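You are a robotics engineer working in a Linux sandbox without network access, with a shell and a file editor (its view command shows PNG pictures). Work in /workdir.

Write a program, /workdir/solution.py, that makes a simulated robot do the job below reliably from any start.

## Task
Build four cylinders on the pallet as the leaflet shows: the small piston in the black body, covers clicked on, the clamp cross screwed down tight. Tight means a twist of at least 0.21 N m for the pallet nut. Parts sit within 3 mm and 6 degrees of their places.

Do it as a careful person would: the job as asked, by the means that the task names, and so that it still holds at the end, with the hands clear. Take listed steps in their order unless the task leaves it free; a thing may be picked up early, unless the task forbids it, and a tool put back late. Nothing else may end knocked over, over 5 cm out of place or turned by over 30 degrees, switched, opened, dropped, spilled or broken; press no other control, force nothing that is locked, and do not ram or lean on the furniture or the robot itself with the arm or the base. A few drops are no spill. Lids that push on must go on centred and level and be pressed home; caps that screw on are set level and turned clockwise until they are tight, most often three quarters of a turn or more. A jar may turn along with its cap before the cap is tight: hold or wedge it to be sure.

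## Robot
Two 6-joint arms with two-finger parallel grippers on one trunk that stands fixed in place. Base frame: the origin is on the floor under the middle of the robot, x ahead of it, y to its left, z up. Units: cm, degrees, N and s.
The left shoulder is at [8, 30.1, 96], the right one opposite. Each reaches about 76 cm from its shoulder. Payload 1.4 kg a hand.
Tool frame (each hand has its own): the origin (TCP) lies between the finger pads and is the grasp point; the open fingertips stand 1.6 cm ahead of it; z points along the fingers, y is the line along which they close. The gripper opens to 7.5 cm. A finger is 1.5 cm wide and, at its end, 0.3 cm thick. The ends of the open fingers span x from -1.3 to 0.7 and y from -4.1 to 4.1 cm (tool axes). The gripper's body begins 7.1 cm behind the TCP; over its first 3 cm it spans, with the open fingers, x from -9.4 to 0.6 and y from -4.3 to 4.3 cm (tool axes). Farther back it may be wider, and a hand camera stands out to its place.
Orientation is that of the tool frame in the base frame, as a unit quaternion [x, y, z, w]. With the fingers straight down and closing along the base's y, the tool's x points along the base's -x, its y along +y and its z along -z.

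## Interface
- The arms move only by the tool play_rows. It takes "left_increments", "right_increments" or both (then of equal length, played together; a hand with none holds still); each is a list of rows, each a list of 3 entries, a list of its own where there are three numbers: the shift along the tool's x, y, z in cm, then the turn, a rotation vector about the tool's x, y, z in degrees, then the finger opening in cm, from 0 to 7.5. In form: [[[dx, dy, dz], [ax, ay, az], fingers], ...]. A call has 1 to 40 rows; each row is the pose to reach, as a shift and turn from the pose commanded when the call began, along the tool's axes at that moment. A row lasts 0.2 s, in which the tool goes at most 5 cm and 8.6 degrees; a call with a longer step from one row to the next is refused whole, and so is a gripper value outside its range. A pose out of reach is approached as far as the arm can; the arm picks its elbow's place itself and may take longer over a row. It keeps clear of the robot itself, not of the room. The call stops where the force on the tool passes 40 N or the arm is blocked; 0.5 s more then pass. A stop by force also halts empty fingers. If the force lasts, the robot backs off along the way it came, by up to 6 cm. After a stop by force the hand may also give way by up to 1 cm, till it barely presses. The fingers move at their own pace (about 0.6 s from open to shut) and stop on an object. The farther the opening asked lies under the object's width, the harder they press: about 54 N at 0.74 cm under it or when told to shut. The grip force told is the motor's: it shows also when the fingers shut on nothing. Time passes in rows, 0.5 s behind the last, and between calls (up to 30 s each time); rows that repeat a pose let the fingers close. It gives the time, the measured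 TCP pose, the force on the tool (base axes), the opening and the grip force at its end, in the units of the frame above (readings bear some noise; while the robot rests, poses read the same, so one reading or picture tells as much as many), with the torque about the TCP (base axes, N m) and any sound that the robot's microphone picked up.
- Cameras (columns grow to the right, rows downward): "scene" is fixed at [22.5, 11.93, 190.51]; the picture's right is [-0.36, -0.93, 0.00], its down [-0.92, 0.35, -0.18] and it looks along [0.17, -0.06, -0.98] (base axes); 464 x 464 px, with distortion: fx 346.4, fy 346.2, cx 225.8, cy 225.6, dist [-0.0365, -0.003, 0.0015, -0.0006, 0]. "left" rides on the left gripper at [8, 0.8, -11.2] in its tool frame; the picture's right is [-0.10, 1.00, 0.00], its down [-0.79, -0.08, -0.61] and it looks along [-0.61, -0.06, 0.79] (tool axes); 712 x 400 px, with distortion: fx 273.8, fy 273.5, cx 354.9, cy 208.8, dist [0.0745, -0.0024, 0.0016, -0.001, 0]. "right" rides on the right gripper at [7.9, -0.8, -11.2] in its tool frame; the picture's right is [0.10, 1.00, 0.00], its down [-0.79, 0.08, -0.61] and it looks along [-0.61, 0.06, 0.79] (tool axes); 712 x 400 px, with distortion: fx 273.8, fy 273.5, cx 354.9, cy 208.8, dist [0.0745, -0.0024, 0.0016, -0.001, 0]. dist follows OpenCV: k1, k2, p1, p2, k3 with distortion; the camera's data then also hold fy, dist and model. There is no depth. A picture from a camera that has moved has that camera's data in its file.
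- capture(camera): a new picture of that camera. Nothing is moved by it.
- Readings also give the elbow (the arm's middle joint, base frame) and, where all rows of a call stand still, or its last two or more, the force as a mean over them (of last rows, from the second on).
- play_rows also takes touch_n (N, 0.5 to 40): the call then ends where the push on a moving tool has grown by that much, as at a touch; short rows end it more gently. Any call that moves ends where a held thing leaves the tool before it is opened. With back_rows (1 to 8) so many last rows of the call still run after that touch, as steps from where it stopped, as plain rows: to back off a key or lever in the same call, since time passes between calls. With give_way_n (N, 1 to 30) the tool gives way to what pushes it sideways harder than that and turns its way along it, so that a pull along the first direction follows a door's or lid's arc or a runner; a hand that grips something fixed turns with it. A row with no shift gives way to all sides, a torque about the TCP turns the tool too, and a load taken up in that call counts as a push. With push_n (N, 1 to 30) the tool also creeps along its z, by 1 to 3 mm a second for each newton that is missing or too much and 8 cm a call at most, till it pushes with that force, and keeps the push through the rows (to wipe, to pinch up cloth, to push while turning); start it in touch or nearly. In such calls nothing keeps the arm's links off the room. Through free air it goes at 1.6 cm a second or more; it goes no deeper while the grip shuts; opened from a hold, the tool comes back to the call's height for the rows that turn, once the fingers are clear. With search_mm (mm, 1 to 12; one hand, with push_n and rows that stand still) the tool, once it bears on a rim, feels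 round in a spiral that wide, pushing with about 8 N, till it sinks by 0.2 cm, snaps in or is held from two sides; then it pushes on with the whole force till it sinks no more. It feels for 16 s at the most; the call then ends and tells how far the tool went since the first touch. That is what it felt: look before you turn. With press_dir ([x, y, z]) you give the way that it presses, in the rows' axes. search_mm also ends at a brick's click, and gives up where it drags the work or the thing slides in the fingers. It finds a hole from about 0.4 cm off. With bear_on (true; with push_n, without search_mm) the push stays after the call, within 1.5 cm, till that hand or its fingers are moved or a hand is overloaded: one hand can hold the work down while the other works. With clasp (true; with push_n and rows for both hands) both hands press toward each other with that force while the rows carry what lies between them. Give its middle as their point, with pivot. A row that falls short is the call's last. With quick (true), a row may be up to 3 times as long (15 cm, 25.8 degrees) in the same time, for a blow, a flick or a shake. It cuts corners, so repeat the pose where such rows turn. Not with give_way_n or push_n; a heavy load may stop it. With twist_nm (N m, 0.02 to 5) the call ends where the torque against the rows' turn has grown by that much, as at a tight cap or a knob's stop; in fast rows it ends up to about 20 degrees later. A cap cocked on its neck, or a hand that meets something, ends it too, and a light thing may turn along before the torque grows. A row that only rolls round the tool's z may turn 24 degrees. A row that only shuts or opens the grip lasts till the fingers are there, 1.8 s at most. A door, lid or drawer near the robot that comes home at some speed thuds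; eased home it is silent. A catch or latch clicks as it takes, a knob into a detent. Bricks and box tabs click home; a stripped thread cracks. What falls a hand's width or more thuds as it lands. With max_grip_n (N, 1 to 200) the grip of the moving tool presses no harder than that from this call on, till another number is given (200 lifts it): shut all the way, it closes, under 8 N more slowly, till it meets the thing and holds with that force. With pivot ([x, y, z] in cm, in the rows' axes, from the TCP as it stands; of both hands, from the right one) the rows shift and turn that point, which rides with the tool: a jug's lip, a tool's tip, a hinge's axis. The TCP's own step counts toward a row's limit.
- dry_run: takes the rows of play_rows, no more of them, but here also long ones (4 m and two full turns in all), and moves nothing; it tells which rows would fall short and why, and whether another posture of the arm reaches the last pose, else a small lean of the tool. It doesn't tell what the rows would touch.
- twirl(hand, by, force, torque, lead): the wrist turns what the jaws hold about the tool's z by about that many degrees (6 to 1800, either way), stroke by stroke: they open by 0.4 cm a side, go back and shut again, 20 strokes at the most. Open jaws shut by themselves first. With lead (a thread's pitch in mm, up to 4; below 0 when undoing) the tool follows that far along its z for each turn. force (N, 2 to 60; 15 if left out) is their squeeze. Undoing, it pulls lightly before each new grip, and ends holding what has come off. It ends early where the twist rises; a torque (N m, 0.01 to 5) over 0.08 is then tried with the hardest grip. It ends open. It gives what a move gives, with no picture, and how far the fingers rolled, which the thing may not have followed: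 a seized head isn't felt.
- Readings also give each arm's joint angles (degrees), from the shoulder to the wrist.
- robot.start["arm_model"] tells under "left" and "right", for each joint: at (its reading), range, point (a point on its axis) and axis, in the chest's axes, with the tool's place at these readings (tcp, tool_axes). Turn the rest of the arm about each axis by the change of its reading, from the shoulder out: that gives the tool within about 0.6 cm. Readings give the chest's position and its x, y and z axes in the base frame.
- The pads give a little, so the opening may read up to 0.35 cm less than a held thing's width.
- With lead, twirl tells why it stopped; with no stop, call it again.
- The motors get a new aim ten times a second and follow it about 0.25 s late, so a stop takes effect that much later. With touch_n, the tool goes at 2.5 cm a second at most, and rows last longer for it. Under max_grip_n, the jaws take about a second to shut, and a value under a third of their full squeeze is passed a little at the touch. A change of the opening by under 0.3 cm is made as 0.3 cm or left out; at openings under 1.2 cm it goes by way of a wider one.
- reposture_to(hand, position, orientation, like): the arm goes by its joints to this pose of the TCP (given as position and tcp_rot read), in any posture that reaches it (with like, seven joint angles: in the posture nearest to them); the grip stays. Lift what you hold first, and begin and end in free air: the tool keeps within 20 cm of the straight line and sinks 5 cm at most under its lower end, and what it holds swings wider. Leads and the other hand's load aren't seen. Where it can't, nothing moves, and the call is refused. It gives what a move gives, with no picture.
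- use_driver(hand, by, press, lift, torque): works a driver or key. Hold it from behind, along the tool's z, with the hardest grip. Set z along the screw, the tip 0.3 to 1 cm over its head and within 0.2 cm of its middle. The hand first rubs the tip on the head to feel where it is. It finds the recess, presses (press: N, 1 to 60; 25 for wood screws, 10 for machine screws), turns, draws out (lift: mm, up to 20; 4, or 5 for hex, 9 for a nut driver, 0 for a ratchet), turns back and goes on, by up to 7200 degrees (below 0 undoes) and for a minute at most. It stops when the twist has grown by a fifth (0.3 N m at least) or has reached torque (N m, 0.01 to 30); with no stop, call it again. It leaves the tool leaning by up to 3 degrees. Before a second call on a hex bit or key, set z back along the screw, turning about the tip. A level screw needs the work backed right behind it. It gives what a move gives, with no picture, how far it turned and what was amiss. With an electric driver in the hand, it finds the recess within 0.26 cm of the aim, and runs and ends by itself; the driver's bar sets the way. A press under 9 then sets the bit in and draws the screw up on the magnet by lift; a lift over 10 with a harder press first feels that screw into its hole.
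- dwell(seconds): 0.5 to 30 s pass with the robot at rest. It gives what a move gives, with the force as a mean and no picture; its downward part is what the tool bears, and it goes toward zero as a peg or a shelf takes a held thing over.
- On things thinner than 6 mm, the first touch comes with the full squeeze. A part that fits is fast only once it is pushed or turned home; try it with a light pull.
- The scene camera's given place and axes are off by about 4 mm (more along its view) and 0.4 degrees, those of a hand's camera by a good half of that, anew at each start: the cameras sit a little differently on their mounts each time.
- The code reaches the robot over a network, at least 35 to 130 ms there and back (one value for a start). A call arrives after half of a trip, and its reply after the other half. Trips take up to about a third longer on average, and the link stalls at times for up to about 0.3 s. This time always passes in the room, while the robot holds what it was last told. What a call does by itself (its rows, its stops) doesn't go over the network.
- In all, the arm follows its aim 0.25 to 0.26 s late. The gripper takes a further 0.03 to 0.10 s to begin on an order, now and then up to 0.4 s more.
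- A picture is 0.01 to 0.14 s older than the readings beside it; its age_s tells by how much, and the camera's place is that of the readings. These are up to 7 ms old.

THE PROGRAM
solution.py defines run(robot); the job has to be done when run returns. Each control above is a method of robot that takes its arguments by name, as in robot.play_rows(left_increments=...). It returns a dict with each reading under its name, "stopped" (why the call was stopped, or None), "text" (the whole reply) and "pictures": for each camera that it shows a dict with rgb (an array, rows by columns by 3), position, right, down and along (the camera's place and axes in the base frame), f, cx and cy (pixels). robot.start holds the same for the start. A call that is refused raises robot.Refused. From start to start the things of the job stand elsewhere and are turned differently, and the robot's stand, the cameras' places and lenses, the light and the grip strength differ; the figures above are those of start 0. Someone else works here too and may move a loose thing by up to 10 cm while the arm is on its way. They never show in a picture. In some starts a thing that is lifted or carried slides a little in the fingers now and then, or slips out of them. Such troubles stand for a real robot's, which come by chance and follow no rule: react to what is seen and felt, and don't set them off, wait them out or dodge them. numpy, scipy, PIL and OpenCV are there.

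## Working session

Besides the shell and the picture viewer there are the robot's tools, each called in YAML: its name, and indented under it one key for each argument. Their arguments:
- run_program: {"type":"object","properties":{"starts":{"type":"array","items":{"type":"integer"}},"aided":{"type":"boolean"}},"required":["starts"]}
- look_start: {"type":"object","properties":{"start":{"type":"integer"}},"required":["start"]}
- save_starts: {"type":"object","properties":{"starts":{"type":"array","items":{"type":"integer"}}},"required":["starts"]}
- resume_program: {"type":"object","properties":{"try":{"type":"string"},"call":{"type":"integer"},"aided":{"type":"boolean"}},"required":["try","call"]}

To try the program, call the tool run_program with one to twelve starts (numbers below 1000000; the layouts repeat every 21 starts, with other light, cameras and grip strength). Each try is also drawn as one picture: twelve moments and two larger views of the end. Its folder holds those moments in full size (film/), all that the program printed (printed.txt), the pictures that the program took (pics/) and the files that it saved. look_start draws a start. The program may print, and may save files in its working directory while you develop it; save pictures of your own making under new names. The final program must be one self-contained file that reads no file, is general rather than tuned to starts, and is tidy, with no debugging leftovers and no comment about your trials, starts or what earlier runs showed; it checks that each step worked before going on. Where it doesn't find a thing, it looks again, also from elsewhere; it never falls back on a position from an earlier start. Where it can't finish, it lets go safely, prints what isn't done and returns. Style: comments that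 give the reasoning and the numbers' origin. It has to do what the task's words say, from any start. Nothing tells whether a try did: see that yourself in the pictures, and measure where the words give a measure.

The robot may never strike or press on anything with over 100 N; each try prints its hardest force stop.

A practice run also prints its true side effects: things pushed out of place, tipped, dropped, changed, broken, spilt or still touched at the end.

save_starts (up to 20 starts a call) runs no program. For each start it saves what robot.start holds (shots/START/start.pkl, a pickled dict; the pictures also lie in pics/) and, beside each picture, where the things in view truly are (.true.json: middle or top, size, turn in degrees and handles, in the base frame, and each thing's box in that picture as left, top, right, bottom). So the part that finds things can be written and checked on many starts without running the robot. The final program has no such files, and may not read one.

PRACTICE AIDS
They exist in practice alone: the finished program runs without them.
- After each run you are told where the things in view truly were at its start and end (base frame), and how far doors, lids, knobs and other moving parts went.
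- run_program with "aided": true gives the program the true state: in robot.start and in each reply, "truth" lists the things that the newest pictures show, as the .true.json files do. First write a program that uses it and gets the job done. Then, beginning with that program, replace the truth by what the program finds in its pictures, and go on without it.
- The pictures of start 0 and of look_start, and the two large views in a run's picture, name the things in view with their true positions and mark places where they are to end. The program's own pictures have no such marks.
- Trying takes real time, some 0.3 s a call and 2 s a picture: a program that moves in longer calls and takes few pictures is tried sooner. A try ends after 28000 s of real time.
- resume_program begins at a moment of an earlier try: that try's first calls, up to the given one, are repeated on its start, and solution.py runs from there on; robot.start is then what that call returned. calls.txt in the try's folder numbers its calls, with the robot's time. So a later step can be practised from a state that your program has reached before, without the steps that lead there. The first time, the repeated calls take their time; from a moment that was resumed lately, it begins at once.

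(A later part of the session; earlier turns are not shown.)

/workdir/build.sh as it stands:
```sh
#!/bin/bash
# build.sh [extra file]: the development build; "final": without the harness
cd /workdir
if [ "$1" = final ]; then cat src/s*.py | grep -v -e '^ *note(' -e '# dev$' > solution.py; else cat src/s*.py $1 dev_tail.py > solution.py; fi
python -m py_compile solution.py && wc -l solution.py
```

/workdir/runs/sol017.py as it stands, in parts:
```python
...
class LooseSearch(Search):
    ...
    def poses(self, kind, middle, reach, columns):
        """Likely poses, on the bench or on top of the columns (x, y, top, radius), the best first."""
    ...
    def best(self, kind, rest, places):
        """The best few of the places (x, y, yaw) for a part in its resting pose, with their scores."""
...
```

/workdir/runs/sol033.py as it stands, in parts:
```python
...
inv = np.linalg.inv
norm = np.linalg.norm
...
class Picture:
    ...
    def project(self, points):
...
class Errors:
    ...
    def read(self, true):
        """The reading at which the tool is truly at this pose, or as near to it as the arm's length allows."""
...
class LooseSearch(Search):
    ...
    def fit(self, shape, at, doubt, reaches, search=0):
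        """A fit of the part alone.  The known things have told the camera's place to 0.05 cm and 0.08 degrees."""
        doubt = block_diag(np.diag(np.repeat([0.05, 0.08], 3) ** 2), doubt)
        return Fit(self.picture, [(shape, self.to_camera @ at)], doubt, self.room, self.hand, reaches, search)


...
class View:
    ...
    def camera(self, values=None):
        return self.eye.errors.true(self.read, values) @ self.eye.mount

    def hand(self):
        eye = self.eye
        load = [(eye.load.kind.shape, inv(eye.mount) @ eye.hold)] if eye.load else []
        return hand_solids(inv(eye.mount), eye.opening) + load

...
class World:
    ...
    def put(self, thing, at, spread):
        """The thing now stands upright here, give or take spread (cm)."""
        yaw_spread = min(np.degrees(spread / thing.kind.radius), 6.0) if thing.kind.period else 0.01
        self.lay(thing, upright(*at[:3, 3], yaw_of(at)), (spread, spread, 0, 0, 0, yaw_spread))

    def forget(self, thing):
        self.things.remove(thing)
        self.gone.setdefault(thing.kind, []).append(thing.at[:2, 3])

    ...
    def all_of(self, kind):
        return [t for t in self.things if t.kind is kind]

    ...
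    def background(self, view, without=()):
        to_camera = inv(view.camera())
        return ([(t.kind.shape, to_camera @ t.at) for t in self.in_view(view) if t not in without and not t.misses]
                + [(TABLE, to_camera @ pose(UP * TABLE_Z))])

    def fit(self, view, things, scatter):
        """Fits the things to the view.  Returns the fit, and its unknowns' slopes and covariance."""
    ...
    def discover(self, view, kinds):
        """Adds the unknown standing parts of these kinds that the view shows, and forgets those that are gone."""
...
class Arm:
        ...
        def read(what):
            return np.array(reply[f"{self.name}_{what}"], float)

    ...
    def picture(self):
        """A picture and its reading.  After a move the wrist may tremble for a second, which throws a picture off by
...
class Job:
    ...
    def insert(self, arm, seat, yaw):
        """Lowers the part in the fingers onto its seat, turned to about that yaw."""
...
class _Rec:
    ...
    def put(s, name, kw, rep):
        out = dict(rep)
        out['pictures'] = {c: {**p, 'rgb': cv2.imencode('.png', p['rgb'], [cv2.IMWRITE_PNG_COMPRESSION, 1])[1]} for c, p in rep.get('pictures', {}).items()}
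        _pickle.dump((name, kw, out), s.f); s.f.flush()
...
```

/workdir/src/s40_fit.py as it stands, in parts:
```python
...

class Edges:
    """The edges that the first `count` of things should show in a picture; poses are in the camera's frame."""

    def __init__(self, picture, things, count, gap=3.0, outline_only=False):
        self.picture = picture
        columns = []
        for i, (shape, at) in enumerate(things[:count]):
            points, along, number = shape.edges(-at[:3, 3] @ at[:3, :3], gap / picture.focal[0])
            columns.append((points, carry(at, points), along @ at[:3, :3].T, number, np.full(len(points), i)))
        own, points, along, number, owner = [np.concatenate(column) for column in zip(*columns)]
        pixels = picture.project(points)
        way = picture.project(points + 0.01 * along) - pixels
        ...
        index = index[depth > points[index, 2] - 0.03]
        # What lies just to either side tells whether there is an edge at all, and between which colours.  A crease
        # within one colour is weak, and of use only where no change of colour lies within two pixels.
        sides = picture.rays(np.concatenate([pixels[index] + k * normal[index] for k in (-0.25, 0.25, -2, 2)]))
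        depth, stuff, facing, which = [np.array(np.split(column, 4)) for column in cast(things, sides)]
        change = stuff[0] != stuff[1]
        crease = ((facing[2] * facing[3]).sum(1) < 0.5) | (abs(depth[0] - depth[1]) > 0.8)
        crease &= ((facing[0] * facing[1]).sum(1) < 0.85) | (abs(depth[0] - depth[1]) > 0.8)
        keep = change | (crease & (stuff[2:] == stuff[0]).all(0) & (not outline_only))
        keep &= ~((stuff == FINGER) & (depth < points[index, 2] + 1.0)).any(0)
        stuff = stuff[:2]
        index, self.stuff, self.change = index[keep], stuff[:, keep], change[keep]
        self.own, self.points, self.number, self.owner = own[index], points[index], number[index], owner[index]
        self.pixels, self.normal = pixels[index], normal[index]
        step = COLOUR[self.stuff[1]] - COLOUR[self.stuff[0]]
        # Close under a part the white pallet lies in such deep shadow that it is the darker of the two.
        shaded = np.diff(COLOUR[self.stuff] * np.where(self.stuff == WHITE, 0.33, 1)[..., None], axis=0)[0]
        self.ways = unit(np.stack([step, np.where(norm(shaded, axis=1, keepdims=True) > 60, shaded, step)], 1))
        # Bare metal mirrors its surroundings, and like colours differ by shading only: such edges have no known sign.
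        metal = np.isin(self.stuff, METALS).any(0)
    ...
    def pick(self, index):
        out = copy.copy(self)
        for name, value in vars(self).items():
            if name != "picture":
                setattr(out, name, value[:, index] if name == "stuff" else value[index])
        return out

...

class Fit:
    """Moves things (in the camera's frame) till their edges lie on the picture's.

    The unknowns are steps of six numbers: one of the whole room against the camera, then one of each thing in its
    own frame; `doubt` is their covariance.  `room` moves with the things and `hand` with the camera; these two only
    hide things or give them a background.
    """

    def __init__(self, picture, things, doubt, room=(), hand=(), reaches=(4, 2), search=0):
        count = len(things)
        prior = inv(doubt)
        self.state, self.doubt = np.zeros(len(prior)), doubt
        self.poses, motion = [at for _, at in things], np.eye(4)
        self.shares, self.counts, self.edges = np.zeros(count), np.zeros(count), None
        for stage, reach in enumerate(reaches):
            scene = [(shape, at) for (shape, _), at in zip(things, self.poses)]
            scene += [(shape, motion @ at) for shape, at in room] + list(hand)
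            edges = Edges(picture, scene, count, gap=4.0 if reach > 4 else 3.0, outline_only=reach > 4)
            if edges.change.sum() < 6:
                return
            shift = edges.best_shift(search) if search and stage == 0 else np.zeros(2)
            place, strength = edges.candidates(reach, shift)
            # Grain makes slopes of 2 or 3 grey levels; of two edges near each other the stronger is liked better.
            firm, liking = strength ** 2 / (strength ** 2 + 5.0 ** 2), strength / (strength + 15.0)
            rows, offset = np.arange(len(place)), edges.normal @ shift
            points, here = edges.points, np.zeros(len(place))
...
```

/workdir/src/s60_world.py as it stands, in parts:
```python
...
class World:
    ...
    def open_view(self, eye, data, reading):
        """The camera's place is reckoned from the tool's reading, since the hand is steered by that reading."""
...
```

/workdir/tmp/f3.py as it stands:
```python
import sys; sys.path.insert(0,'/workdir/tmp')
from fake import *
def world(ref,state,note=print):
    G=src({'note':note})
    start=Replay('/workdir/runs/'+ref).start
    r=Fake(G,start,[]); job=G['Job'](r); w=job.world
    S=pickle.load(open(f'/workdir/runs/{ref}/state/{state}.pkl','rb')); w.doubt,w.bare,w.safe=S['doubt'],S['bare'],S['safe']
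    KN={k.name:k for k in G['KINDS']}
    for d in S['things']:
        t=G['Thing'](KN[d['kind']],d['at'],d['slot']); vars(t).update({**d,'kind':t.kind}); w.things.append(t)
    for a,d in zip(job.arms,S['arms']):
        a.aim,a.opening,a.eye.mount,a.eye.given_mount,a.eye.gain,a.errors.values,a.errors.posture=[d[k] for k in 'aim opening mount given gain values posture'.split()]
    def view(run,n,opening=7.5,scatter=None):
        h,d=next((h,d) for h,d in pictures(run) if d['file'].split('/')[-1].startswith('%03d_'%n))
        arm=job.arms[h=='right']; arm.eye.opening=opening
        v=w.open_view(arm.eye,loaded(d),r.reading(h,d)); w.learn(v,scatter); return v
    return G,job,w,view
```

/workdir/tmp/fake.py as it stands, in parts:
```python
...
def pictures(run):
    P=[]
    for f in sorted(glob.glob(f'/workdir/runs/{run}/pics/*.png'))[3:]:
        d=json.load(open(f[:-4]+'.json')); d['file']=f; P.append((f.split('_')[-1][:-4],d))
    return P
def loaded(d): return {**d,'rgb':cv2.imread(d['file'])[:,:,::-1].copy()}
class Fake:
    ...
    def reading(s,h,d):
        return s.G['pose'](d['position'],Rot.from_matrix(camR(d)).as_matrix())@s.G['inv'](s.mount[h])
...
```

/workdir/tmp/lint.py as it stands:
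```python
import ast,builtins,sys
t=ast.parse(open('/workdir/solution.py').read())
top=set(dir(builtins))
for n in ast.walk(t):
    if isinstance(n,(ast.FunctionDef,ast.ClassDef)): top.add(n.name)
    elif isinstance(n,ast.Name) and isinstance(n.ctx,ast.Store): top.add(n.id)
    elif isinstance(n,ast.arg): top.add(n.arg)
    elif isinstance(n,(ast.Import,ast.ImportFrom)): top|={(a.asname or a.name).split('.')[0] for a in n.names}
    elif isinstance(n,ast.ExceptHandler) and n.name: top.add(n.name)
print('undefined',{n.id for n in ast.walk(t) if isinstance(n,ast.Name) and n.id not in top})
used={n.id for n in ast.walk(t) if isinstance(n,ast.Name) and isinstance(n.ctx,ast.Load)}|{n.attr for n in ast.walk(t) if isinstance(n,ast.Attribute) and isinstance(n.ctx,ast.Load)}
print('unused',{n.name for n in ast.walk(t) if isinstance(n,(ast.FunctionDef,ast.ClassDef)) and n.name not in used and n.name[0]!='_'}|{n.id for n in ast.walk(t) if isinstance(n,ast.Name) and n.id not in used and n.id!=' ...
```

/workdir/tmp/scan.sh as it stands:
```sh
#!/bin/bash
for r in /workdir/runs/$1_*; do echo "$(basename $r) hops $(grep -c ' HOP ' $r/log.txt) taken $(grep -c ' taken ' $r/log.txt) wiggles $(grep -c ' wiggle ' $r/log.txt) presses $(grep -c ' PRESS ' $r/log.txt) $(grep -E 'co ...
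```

View /workdir/tmp/a.png

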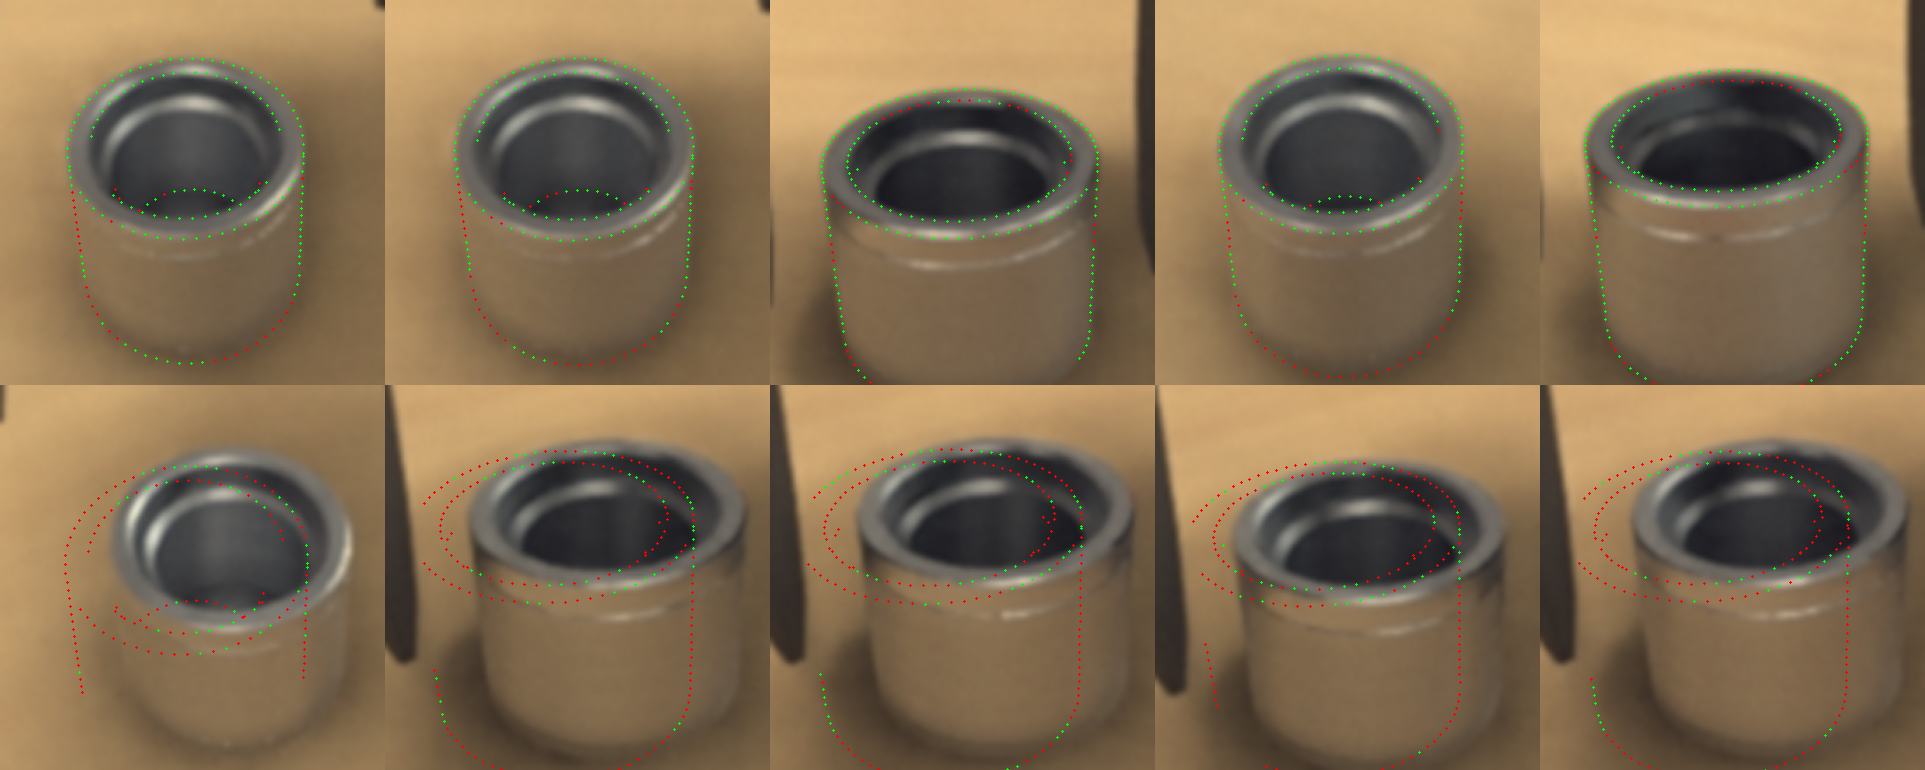

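```bash
cd /workdir && cat > tmp/g2.py <<'EOF'
import sys; sys.path.insert(0,'/workdir/tmp')
from f3 import *
G,job,w,view=world('033_start2128','176',lambda *a:None)
K=G['BODIES'][G['SILVER']]
S=[t for t in w.things if t.kind is K][0]; w.forget(S)
P={int(d['file'].split('/')[-1][:3]):(h,d) for h,d in pictures('032_start2128')}
for n in sorted(P):
    if not 229<=n<=330: continue
    v=view('032_start2128',n,5.6 if n in (235,238,243,247,250,253,257,261,266,271,292,298,302,307,313,317,322,328) else 7.5)
    own=[(np.round(t.at[:2,3],2),'%.2f/%d'%(v.shares.get(t,-1),v.counts.get(t,0))) for t in w.things if t.kind is K]
    cam=v.camera(); to=np.linalg.inv(cam); best=None
    for dx in (-1,0,1):
      for dy in (-1,0,1):
        at=S.at.copy(); at[:2,3]=np.array([39.9,32.3])+(dx*.6,dy*.6)
        f=G['Fit'](v.picture,[(K.shape,to@at)],np.diag(np.r_[[0.01]*6,.5,.5,.2,1.5,1.5,.01]**2),w.background(v,w.all_of(K)),v.hand(),(8,5,3,2))
        if f.edges is not None and (best is None or f.shares[0]>best.shares[0]): best=f
    new=[]
    if not any(not t.misses for t in w.all_of(K)): new=[np.round(t.at[:2,3],2) for t in w.discover(v,[K])]
    print(n,'camz %.0f'%cam[2,3],'filter',own,'| free',best and ('%.2f/%d'%(best.shares[0],best.counts[0]),np.round((cam@best.poses[0])[:3,3],2)),'| new',new)
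EOF
python tmp/g2.py | sed 's/array//g'
```

```text
229 camz 91 filter [] | free ('0.74/44', ([39.41, 32.65, 73.82])) | new [([39.56, 32.77])]
231 camz 91 filter [(([39.21, 32.87]), '0.49/61')] | free ('0.73/58', ([39.61, 32.83, 74.05])) | new []
233 camz 91 filter [(([39.2 , 32.87]), '0.39/58')] | free ('0.84/44', ([39.62, 32.8 , 74.02])) | new []
235 camz 89 filter [(([39.2 , 32.87]), '0.38/70')] | free ('0.54/53', ([39.32, 33.04, 73.96])) | new [([39.55, 32.85])]
238 camz 89 filter [(([39.3 , 33.06]), '0.48/71')] | free ('0.54/53', ([39.37, 33.02, 73.94])) | new []
243 camz 85 filter [(([39.31, 33.03]), '0.47/86')] | free ('0.76/85', ([39.63, 32.84, 74.04])) | new []
245 camz 100 filter [(([39.31, 33.03]), '0.49/45')] | free ('0.63/45', ([39.35, 32.54, 74.01])) | new []
247 camz 89 filter [(([39.31, 33.04]), '0.49/70')] | free ('0.67/51', ([39.44, 32.96, 73.84])) | new []
250 camz 89 filter [(([39.31, 33.04]), '0.42/70')] | free ('0.84/51', ([39.6 , 32.75, 74.04])) | new [([39.57, 32.78])]
253 camz 84 filter [(([39.63, 32.84]), '0.77/85')] | free ('0.79/85', ([39.66, 32.81, 74.01])) | new []
255 camz 100 filter [(([39.64, 32.83]), '0.82/42')] | free ('0.78/32', ([39.42, 32.82, 73.86])) | new []
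257 camz 89 filter [(([39.63, 32.82]), '0.74/67')] | free ('0.86/51', ([39.62, 32.84, 74.04])) | new []
261 camz 84 filter [(([39.63, 32.83]), '0.73/85')] | free ('0.76/83', ([39.68, 32.8 , 74.  ])) | new []
264 camz 100 filter [(([39.64, 32.82]), '0.85/42')] | free ('0.74/31', ([39.4 , 32.78, 73.87])) | new []
266 camz 89 filter [(([39.64, 32.82]), '0.79/69')] | free ('0.89/51', ([39.61, 32.85, 74.07])) | new []
271 camz 85 filter [(([39.64, 32.82]), '0.72/85')] | free ('0.79/84', ([39.66, 32.79, 74.01])) | new []
273 camz 100 filter [(([39.64, 32.82]), '0.83/42')] | free ('0.77/32', ([39.43, 32.81, 73.86])) | new []
276 camz 101 filter [(([39.64, 32.82]), '0.68/22')] | free ('0.59/25', ([39.18, 32.97, 73.98])) | new []
278 camz 102 filter [(([39.64, 32.82]), '0.68/14')] | free ('0.67/10', ([41.05, 33.2 , 74.05])) | new []
280 camz 94 filter [(([39.64, 32.82]), '0.62/42')] | free ('0.67/32', ([39.53, 32.56, 73.9 ])) | new []
282 camz 94 filter [(([39.65, 32.82]), '-1.00/0')] | free None | new []
285 camz 94 filter [(([39.65, 32.82]), '-1.00/0')] | free None | new []
287 camz 100 filter [(([39.65, 32.82]), '0.80/47')] | free ('0.78/46', ([39.65, 32.84, 73.98])) | new []
289 camz 100 filter [(([39.65, 32.82]), '0.86/43')] | free ('0.70/32', ([39.37, 32.82, 73.92])) | new []
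292 camz 89 filter [(([39.65, 32.82]), '0.76/69')] | free ('0.74/51', ([39.65, 32.79, 73.98])) | new []
298 camz 84 filter [(([39.65, 32.82]), '0.72/83')] | free ('0.69/84', ([39.64, 32.82, 74.03])) | new []
300 camz 100 filter [(([39.65, 32.82]), '0.84/42')] | free ('0.76/43', ([39.26, 32.83, 73.98])) | new []
302 camz 89 filter [(([39.65, 32.82]), '0.72/69')] | free ('0.82/51', ([39.63, 32.83, 74.06])) | new []
304 camz 100 filter [(([39.65, 32.82]), '0.85/42')] | free ('0.75/32', ([39.35, 32.79, 73.92])) | new []
307 camz 89 filter [(([39.65, 32.82]), '0.72/69')] | free ('0.80/51', ([39.63, 32.82, 74.02])) | new []
313 camz 84 filter [(([39.65, 32.82]), '0.75/85')] | free ('0.76/84', ([39.63, 32.82, 74.04])) | new []
315 camz 100 filter [(([39.65, 32.82]), '0.85/42')] | free ('0.76/42', ([39.26, 32.82, 73.99])) | new []
317 camz 89 filter [(([39.65, 32.82]), '0.72/67')] | free ('0.67/49', ([39.85, 32.59, 73.66])) | new []
319 camz 100 filter [(([39.65, 32.82]), '0.84/42')] | free ('0.79/32', ([39.36, 32.83, 73.92])) | new []
322 camz 90 filter [(([39.65, 32.82]), '0.71/68')] | free ('0.86/50', ([39.61, 32.85, 74.06])) | new []
328 camz 84 filter [(([39.65, 32.82]), '0.73/83')] | free ('0.77/84', ([39.67, 32.8 , 74.03])) | new []
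```

```bash
cd /workdir && sed -n '116,120p;151,155p' src/s60_world.py; grep -n "def lathe" -A16 src/s20_shape.py | cut -d- -f2- | cut -c1-150; cat > tmp/g3.py <<'EOF'
import sys; sys.path.insert(0,'/workdir/tmp')
from f3 import *
G,job,w,view=world('033_start2128','176',lambda *a:None)
K=G['BODIES'][G['SILVER']]; arm=job.arms[0]
P={int(d['file'].split('/')[-1][:3]):(h,d) for h,d in pictures('032_start2128')}
for n,xy,z in ((173,(41,34.8),0),(179,(41,34.8),1.2),(201,(40.2,33.1),0),(206,(40.2,33.1),1.2),(328,(39.65,32.8),0),(334,(39.65,32.8),1.2)):
    h,d=P[n]; arm.eye.opening=3.9 if z else 5.6
    v=w.open_view(arm.eye,loaded(d),arm.robot.reading(h,d)); cam=v.camera(); to=np.linalg.inv(cam); best=None
    for dx in (-1,0,1):
      for dy in (-1,0,1):
       for dz in ((-.4,0) if z else (0,)):
        at=G['pose']((xy[0]+dx*.35,xy[1]+dy*.35,74+z+dz))
        f=G['Fit'](v.picture,[(K.shape,to@at)],np.diag(np.r_[[0.01]*6,.5,.5,.4 if z else .1,3,3,.01]**2),w.background(v,w.all_of(K)),v.hand(),(4,3,2))
        if f.edges is not None and (best is None or f.shares[0]>best.shares[0]): best=f
    hold=arm.eye.mount@best.poses[0]
    print(n,'%.2f'%best.shares[0],'top of axis in tool',G['carry'](hold,np.array([0,0,3.2])),'z=2.4',G['carry'](hold,np.array([0,0,2.4])),'world',(cam@best.poses[0])[:3,3])
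EOF
python tmp/g3.py; sed -n '165,172p;190,197p' runs/032_start2128/calls.txt | tr '\n' ';'
```

```text
    def put(self, thing, at, spread):
        """The thing now stands upright here, give or take spread (cm)."""
        yaw_spread = min(np.degrees(spread / thing.kind.radius), 6.0) if thing.kind.period else 0.01
        self.lay(thing, upright(*at[:3, 3], yaw_of(at)), (spread, spread, 0, 0, 0, yaw_spread))

    def shunned(self, kind):
        """The places where a hand has come in vain again and again.  Something else looks like such a part there."""
        places = [place for other, place in self.in_vain if other is kind]
        return [a for a in places if sum(norm(a - b) < 2 for b in places) > 3]

19:    def lathe(self, stuff, profile, at=(0.0, 0.0)):
        self.lathes.append((stuff, np.array(profile, float), np.array([at[0], at[1], 0.0])))
        return self

    def block(self, stuff, corners):
        self.blocks.append((stuff, np.unique(ConvexHull(corners).equations.round(6), axis=0)))
        return self

    def slab(self, stuff, outline, low, high):
        for z in (low, high):
            ring = np.c_[outline, np.full(len(outline), z)]
            self.lines += [(a, b) for a, b in zip(ring, np.roll(ring, 1, 0)) if norm(a - b) > 1]
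        return self.block(stuff, [(x, y, z) for x, y in outline for z in (low, high)])

    def edges(self, eye, gap):
        """Points along all rims and outlines as seen from eye, gap radians apart: place, direction, edge number."""
        found, lines = [], [(a, b, 1000 + i) for i, (a, b) in enumerate(self.lines)]
173 0.83 top of axis in tool [-0.61 -0.05 -0.43] z=2.4 [-0.34 -0.05  0.33] world [40.98 34.8  73.99]
179 0.90 top of axis in tool [-0.51 -0.01 -0.26] z=2.4 [-0.25 -0.02  0.49] world [40.88 34.8  74.76]
201 0.81 top of axis in tool [-0.03  0.05 -0.52] z=2.4 [0.25 0.05 0.23] world [40.17 33.11 74.02]
206 0.86 top of axis in tool [-0.4   0.   -0.45] z=2.4 [-0.05  0.    0.27] world [39.81 32.98 74.65]
328 0.76 top of axis in tool [-0.94  0.01 -0.47] z=2.4 [-0.67  0.    0.29] world [39.63 32.87 74.04]
334 0.87 top of axis in tool [-0.82 -0.03 -0.29] z=2.4 [-0.56 -0.03  0.47] world [39.54 32.61 75.04]
165 162.2 s capture;166 164.8 s play_rows;167 164.8 s capture;168 167.5 s play_rows;169 167.5 s capture;170 174.2 s play_rows;171 174.3 s capture;172 175.8 s play_rows;190 197.5 s play_rows;191 197.6 s capture;192 200.4 s play_rows;193 200.4 s capture;194 209.7 s play_rows;195 209.8 s capture;196 212.6 s play_rows;197 212.6 s capture;
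```

```bash
cd /workdir && grep -n "^def src" -A10 dev.py | cut -c1-160; cat > tmp/g4.py <<'EOF'
import sys,re,os; sys.path.insert(0,'/workdir/tmp')
import f3
from f3 import *
NAME=sys.argv[1]; VAR=sys.argv[2]; part=int(sys.argv[3])
orig=f3.src
def patched(extra):
    G=orig(extra)
    if VAR!='0': exec(open(f'/workdir/tmp/var{VAR}.py').read(),G)
    return G
f3.src=patched
rng=np.random.default_rng(0)
runs=sorted(glob.glob('/workdir/runs/02[5-7]_start*')+glob.glob('/workdir/runs/03[03]_start*'))[part::2]
res={}
for run in runs:
    if not os.path.exists(run+'/log.txt'): continue
    m=re.search(r'\[(\d+) \d+\] HOP '+NAME+r' \[\s*(\S+)\s+([^\s\]]+)\s*\].*lean 0 to',open(run+'/log.txt').read())
    if not m or not os.path.exists(f'{run}/state/{m[1]}.pkl'): continue
    r=os.path.basename(run)
    try: G,job,w,view=f3.world(r,m[1],lambda *a:None)
    except Exception as e: continue
    T=min([t for t in w.things if t.kind.name==NAME and not t.placed],key=lambda t:np.hypot(t.at[0,3]-float(m[2]),t.at[1,3]-float(m[3])),default=None)
    if T is None: continue
    P=[(int(os.path.basename(d['file']).split('_')[0]),h,d) for h,d in pictures(r)]
    P=sorted([p for p in P if p[0]>int(m[1])],key=lambda p:p[0])
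    P=[p for i,p in enumerate(P[:6]) if P[i+1][0]!=p[0]+1][:2]
    for k,(n,h,d) in enumerate(P):
        arm=job.arms[h=='right']; arm.eye.opening=T.kind.width+1.7
        v=w.open_view(arm.eye,loaded(d),arm.robot.reading(h,d)); cam=v.camera(); to=np.linalg.inv(cam)
        room=w.background(v,[T])
        fs=[G['Fit'](v.picture,[(T.kind.shape,to@G['moved'](T.at,by))],np.diag(np.r_[[0.01]*6,.5,.5,.1,.5,.5,.01]**2),room,v.hand(),(4,3,2)) for by in [np.zeros(3),*G['ring'](.3,0,6)]]
        ref=max(fs,key=lambda f:f.shares[0])
        if ref.shares[0]<.65: res.setdefault('noref',[]).append((r,n,round(ref.shares[0],2))); continue
        at=cam@ref.poses[0]; res.setdefault('refshare',[]).append(ref.shares[0])
        rng=np.random.default_rng(n)
        for spread,sd in ((.4,.25),(.14,.12)):
            for _ in range(5):
                w.put(T,G['moved'](at,np.r_[rng.normal(0,sd,2),0]),spread)
                f,_,_=w.fit(v,[T],{})
                err=np.linalg.norm(v.picture.project(G['carry'](f.poses[0],np.array([0,0,T.kind.height])))-v.picture.project(G['carry'](ref.poses[0],np.array([0,0,T.kind.height]))))*np.linalg.norm(ref.poses[0][:3,3])/274
                res.setdefault((k,spread),[]).append((err,f.shares[0]))
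print(NAME,VAR,'noref',res.pop('noref',None),'refshare pct',np.percentile(res.pop('refshare'),[0,10,50]))
for k,x in sorted(res.items()):
    x=np.array(x); bad=x[:,0]>.15
    print(k,len(x),'off: %d'%bad.sum(),'their shares',np.round(np.percentile(x[bad,1],[10,50,90]),2) if bad.any() else '', 'good shares',np.round(np.percentile(x[~bad,1],[1,10,50]),2))
EOF
(python tmp/g4.py "silver body" 0 0 > tmp/o0.txt 2>&1 &  python tmp/g4.py "silver body" 0 1 > tmp/o1.txt 2>&1; wait); cat tmp/o0.txt tmp/o1.txt | cut -c1-250
```

```text
49:def src(ns=None,upto=99):
50-    ns={} if ns is None else ns
51-    ns.setdefault('note',lambda *a: None)
52-    for f in sorted(glob.glob('/workdir/src/s*.py')):
53-        if int(f.split('/')[-1][1:3])<=upto: exec(compile(open(f).read(),f,'exec'),ns)
54-    return ns
55-def drawfit(fit,im=None,s=1,pic=None):
56-    e=fit.edges; pic=pic or e.picture
57-    im=(255*(pic.raw/255.)**0.75).astype(np.uint8) if im is None else im
58-    if s!=1 and im.shape[0]==pic.raw.shape[0]: im=cv2.resize(im,None,fx=s,fy=s,interpolation=cv2.INTER_CUBIC)
59-    if e is None: return im
silver body 0 noref [('027_start131', 198, np.float64(0.0)), ('027_start131', 201, np.float64(0.0)), ('027_start81', 146, np.float64(0.0)), ('027_start81', 151, np.float64(0.0)), ('027_start85', 166, np.float64(0.43)), ('027_start85', 170, np.float64
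(0, 0.14) 10 off: 0 their shares  good shares [0.92 0.94 1.  ]
(0, 0.4) 10 off: 0 their shares  good shares [0.92 0.94 0.97]
(1, 0.14) 5 off: 0 their shares  good shares [0.64 0.65 0.67]
(1, 0.4) 5 off: 0 their shares  good shares [0.64 0.64 0.64]
silver body 0 noref [('027_start80', 134, np.float64(0.0)), ('027_start80', 138, np.float64(0.0)), ('027_start82', 128, np.float64(0.0)), ('027_start82', 132, np.float64(0.0)), ('027_start84', 143, np.float64(0.0)), ('027_start84', 146, np.float64(0.
(0, 0.14) 20 off: 9 their shares [0.69 0.73 0.76] good shares [0.84 0.85 0.87]
(0, 0.4) 20 off: 12 their shares [0.71 0.75 0.78] good shares [0.86 0.86 0.87]
(1, 0.14) 25 off: 6 their shares [0.67 0.75 0.76] good shares [0.79 0.86 0.97]
(1, 0.4) 25 off: 10 their shares [0.66 0.72 0.77] good shares [0.86 0.86 0.97]
```

```bash
cd /workdir && python - <<'EOF'
s=open('tmp/g4.py').read()
old=s[s.index("    P=sorted([p for p in P if p[0]>int(m[1])]"):s.index("    for k,(n,h,d) in enumerate(P):")]
new='''    P=sorted([p for p in P if p[0]>int(m[1])-5 and np.linalg.norm(job.arms[0].robot.reading(p[1],p[2])[:3,3]-T.at[:3,3]-[0,0,3])<7.5],key=lambda p:p[0])
    ns={p[0] for p in P}; P=[p for p in P if p[0]+1 not in ns][:2]
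'''
s=s.replace(old,new).replace("res.pop('noref',None)","[(a[4:],b,float(c)) for a,b,c in res.pop('noref',[])]")
open('tmp/g4.py','w').write(s)
EOF
(python tmp/g4.py "silver body" 0 0 > tmp/o0.txt 2>&1 &  python tmp/g4.py "silver body" 0 1 > tmp/o1.txt 2>&1; wait); cat tmp/o0.txt tmp/o1.txt | cut -c1-350
```

```text
silver body 0 noref [] refshare pct [0.66 0.72 0.82]
(0, 0.14) 55 off: 14 their shares [0.45 0.54 0.65] good shares [0.65 0.71 0.82]
(0, 0.4) 55 off: 20 their shares [0.45 0.49 0.59] good shares [0.6  0.67 0.8 ]
(1, 0.14) 55 off: 0 their shares  good shares [0.72 0.73 0.77]
(1, 0.4) 55 off: 0 their shares  good shares [0.72 0.72 0.81]
silver body 0 noref [] refshare pct [0.65 0.71 0.81]
(0, 0.14) 65 off: 24 their shares [0.42 0.5  0.61] good shares [0.67 0.69 0.8 ]
(0, 0.4) 65 off: 37 their shares [0.44 0.49 0.59] good shares [0.68 0.68 0.8 ]
(1, 0.14) 65 off: 5 their shares [0.36 0.43 0.44] good shares [0.7  0.77 0.81]
(1, 0.4) 65 off: 5 their shares [0.44 0.45 0.46] good shares [0.74 0.76 0.82]
```

```bash
cd /workdir && cat > tmp/varbase.py <<'EOF'
_s=open('/workdir/src/s40_fit.py').read()
_s=_s[_s.index('class Edges'):_s.index('class Fit')]
def _sub(a,b):
    global _s
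    assert a in _s,a
    _s=_s.replace(a,b)
EOF
cat tmp/varbase.py > tmp/var1.py; cat >> tmp/var1.py <<'EOF'
_sub("& (not outline_only))","& ((stuff[0] == SILVER) | (not outline_only)))")
_sub("some = self.pick(np.flatnonzero(self.change)[::max(1, self.change.sum() // 250)])","clear = np.flatnonzero(self.change | (self.stuff[0] == SILVER)); some = self.pick(clear[::max(1, len(clear) // 250)])")
exec(_s)
EOF
cat tmp/var1.py | head -n -1 > tmp/var2.py; cat >> tmp/var2.py <<'EOF'
_sub("np.where(self.change, 0.6, 0.3))","np.where(self.change | (self.stuff[0] == SILVER), 0.6, 0.3))")
exec(_s)
EOF
for v in 1 2; do (python tmp/g4.py "silver body" $v 0 > tmp/o0.txt 2>&1 &  python tmp/g4.py "silver body" $v 1 > tmp/o1.txt 2>&1; wait); cat tmp/o0.txt tmp/o1.txt | cut -c1-200; done
```

```text
silver body 1 noref [] refshare pct [0.66 0.72 0.82]
(0, 0.14) 55 off: 0 their shares  good shares [0.65 0.7  0.78]
(0, 0.4) 55 off: 0 their shares  good shares [0.65 0.7  0.79]
(1, 0.14) 55 off: 0 their shares  good shares [0.71 0.73 0.79]
(1, 0.4) 55 off: 0 their shares  good shares [0.72 0.73 0.82]
silver body 1 noref [] refshare pct [0.65 0.71 0.81]
(0, 0.14) 65 off: 1 their shares [0.39 0.39 0.39] good shares [0.65 0.67 0.77]
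(0, 0.4) 65 off: 3 their shares [0.39 0.4  0.47] good shares [0.65 0.68 0.76]
(1, 0.14) 65 off: 0 their shares  good shares [0.65 0.74 0.8 ]
(1, 0.4) 65 off: 0 their shares  good shares [0.66 0.74 0.8 ]
silver body 2 noref [] refshare pct [0.68 0.74 0.79]
(0, 0.14) 55 off: 0 their shares  good shares [0.66 0.72 0.79]
(0, 0.4) 55 off: 0 their shares  good shares [0.67 0.72 0.79]
(1, 0.14) 55 off: 0 their shares  good shares [0.71 0.73 0.76]
(1, 0.4) 55 off: 0 their shares  good shares [0.7  0.73 0.76]
silver body 2 noref [] refshare pct [0.69 0.74 0.78]
(0, 0.14) 65 off: 1 their shares [0.39 0.39 0.39] good shares [0.69 0.7  0.77]
(0, 0.4) 65 off: 0 their shares  good shares [0.68 0.69 0.77]
(1, 0.14) 65 off: 0 their shares  good shares [0.66 0.74 0.77]
(1, 0.4) 65 off: 0 their shares  good shares [0.7  0.74 0.77]
```

```bash
cd /workdir && python - <<'EOF'
p='src/s40_fit.py'; s=open(p).read()
def sub(a,b):
    global s
    assert s.count(a)==1,a
    s=s.replace(a,b)
sub("""        keep = change | (crease & (stuff[2:] == stuff[0]).all(0) & (not outline_only))
""","""        # A silver wall mirrors the wood, so its outline is faint, and alone would catch on the rim 0.37 cm inside it.
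        clear = change | (stuff[0] == SILVER)
        keep = change | (crease & (stuff[2:] == stuff[0]).all(0) & (clear | (not clear_only)))
""")
sub("gap=3.0, outline_only=False)","gap=3.0, clear_only=False)")
sub("outline_only=reach > 4","clear_only=reach > 4")
sub("index, self.stuff, self.change = index[keep], stuff[:, keep], change[keep]","index, self.stuff, self.change, self.clear = index[keep], stuff[:, keep], change[keep], clear[keep]")
sub("some = self.pick(np.flatnonzero(self.change)[::max(1, self.change.sum() // 250)])","some = self.pick(np.flatnonzero(self.clear)[::max(1, self.clear.sum() // 250)])")
open(p,'w').write(s)
EOF
grep -n "outline_only" src/*.py dev*.py; for k in "silver body" "black body" "red body" cover nut "large piston" "small piston"; do (python tmp/g4.py "$k" 0 0 > tmp/o0.txt 2>&1 &  python tmp/g4.py "$k" 0 1 > tmp/o1.txt 2>&1; wait); echo "$k: $(cat tmp/o0.txt tmp/o1.txt | grep -o '[0-9]* off: [0-9]*' | awk '{n+=$1; b+=$3} END{print b"/"n}') $(cat tmp/o0.txt tmp/o1.txt | grep -o 'noref.*' | cut -c1-110 | tr '\n' ' ')"; done
```

```text
silver body: 4/480 noref [] refshare pct [0.66 0.72 0.82] noref [] refshare pct [0.65 0.71 0.81] 
black body: 0/480 noref [] refshare pct [0.79 0.84 0.92] noref [('start222', 88, 0.02), ('start222', 99, 0.11)] refshare pct [0.76 0.81 0.9 ] 
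red body: 0/420 noref [('start227', 88, 0.0), ('start227', 213, 0.0)] refshare pct [0.75 0.79 0.86] noref [('start84', 91, 0.01), ('start84', 99, 0.0), ('start88', 118, 0.0)] refshare pct [0.76 0.8  0.88] 
cover: 10/520 noref [] refshare pct [0.79 0.85 0.95] noref [] refshare pct [0.73 0.88 0.96] 
nut: 0/480 noref [] refshare pct [0.79 0.8  0.93] noref [] refshare pct [0.72 0.86 0.94] 
large piston: 0/490 noref [] refshare pct [0.84 0.88 0.94] noref [('start86', 221, 0.47)] refshare pct [0.82 0.87 0.94] 
small piston: 0/490 noref [] refshare pct [0.79 0.87 0.93] noref [('start91', 202, 0.48), ('start222', 212, 0.53), ('start2128', 275, 0.54)] refshare pct [0.84 0.89 0.95 
```

```bash
cd /workdir && ./build.sh final && python tmp/lint.py; awk 'length>120' solution.py | wc -l; diff runs/sol031.py solution.py; cp solution.py runs/sol034.py
```

```text
2783 solution.py
undefined set()
unused {'run'}
0
506c506
<     def __init__(self, picture, things, count, gap=3.0, outline_only=False):
---
>     def __init__(self, picture, things, count, gap=3.0, clear_only=False):
526c526,528
<         keep = change | (crease & (stuff[2:] == stuff[0]).all(0) & (not outline_only))
---
>         # A silver wall mirrors the wood, so its outline is faint, and alone would catch on the rim 0.37 cm inside it.
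>         clear = change | (stuff[0] == SILVER)
>         keep = change | (crease & (stuff[2:] == stuff[0]).all(0) & (clear | (not clear_only)))
529c531
<         index, self.stuff, self.change = index[keep], stuff[:, keep], change[keep]
---
>         index, self.stuff, self.change, self.clear = index[keep], stuff[:, keep], change[keep], clear[keep]
555c557
<         some = self.pick(np.flatnonzero(self.change)[::max(1, self.change.sum() // 250)])
---
>         some = self.pick(np.flatnonzero(self.clear)[::max(1, self.clear.sum() // 250)])
601c603
<             edges = Edges(picture, scene, count, gap=4.0 if reach > 4 else 3.0, outline_only=reach > 4)
---
>             edges = Edges(picture, scene, count, gap=4.0 if reach > 4 else 3.0, clear_only=reach > 4)
```

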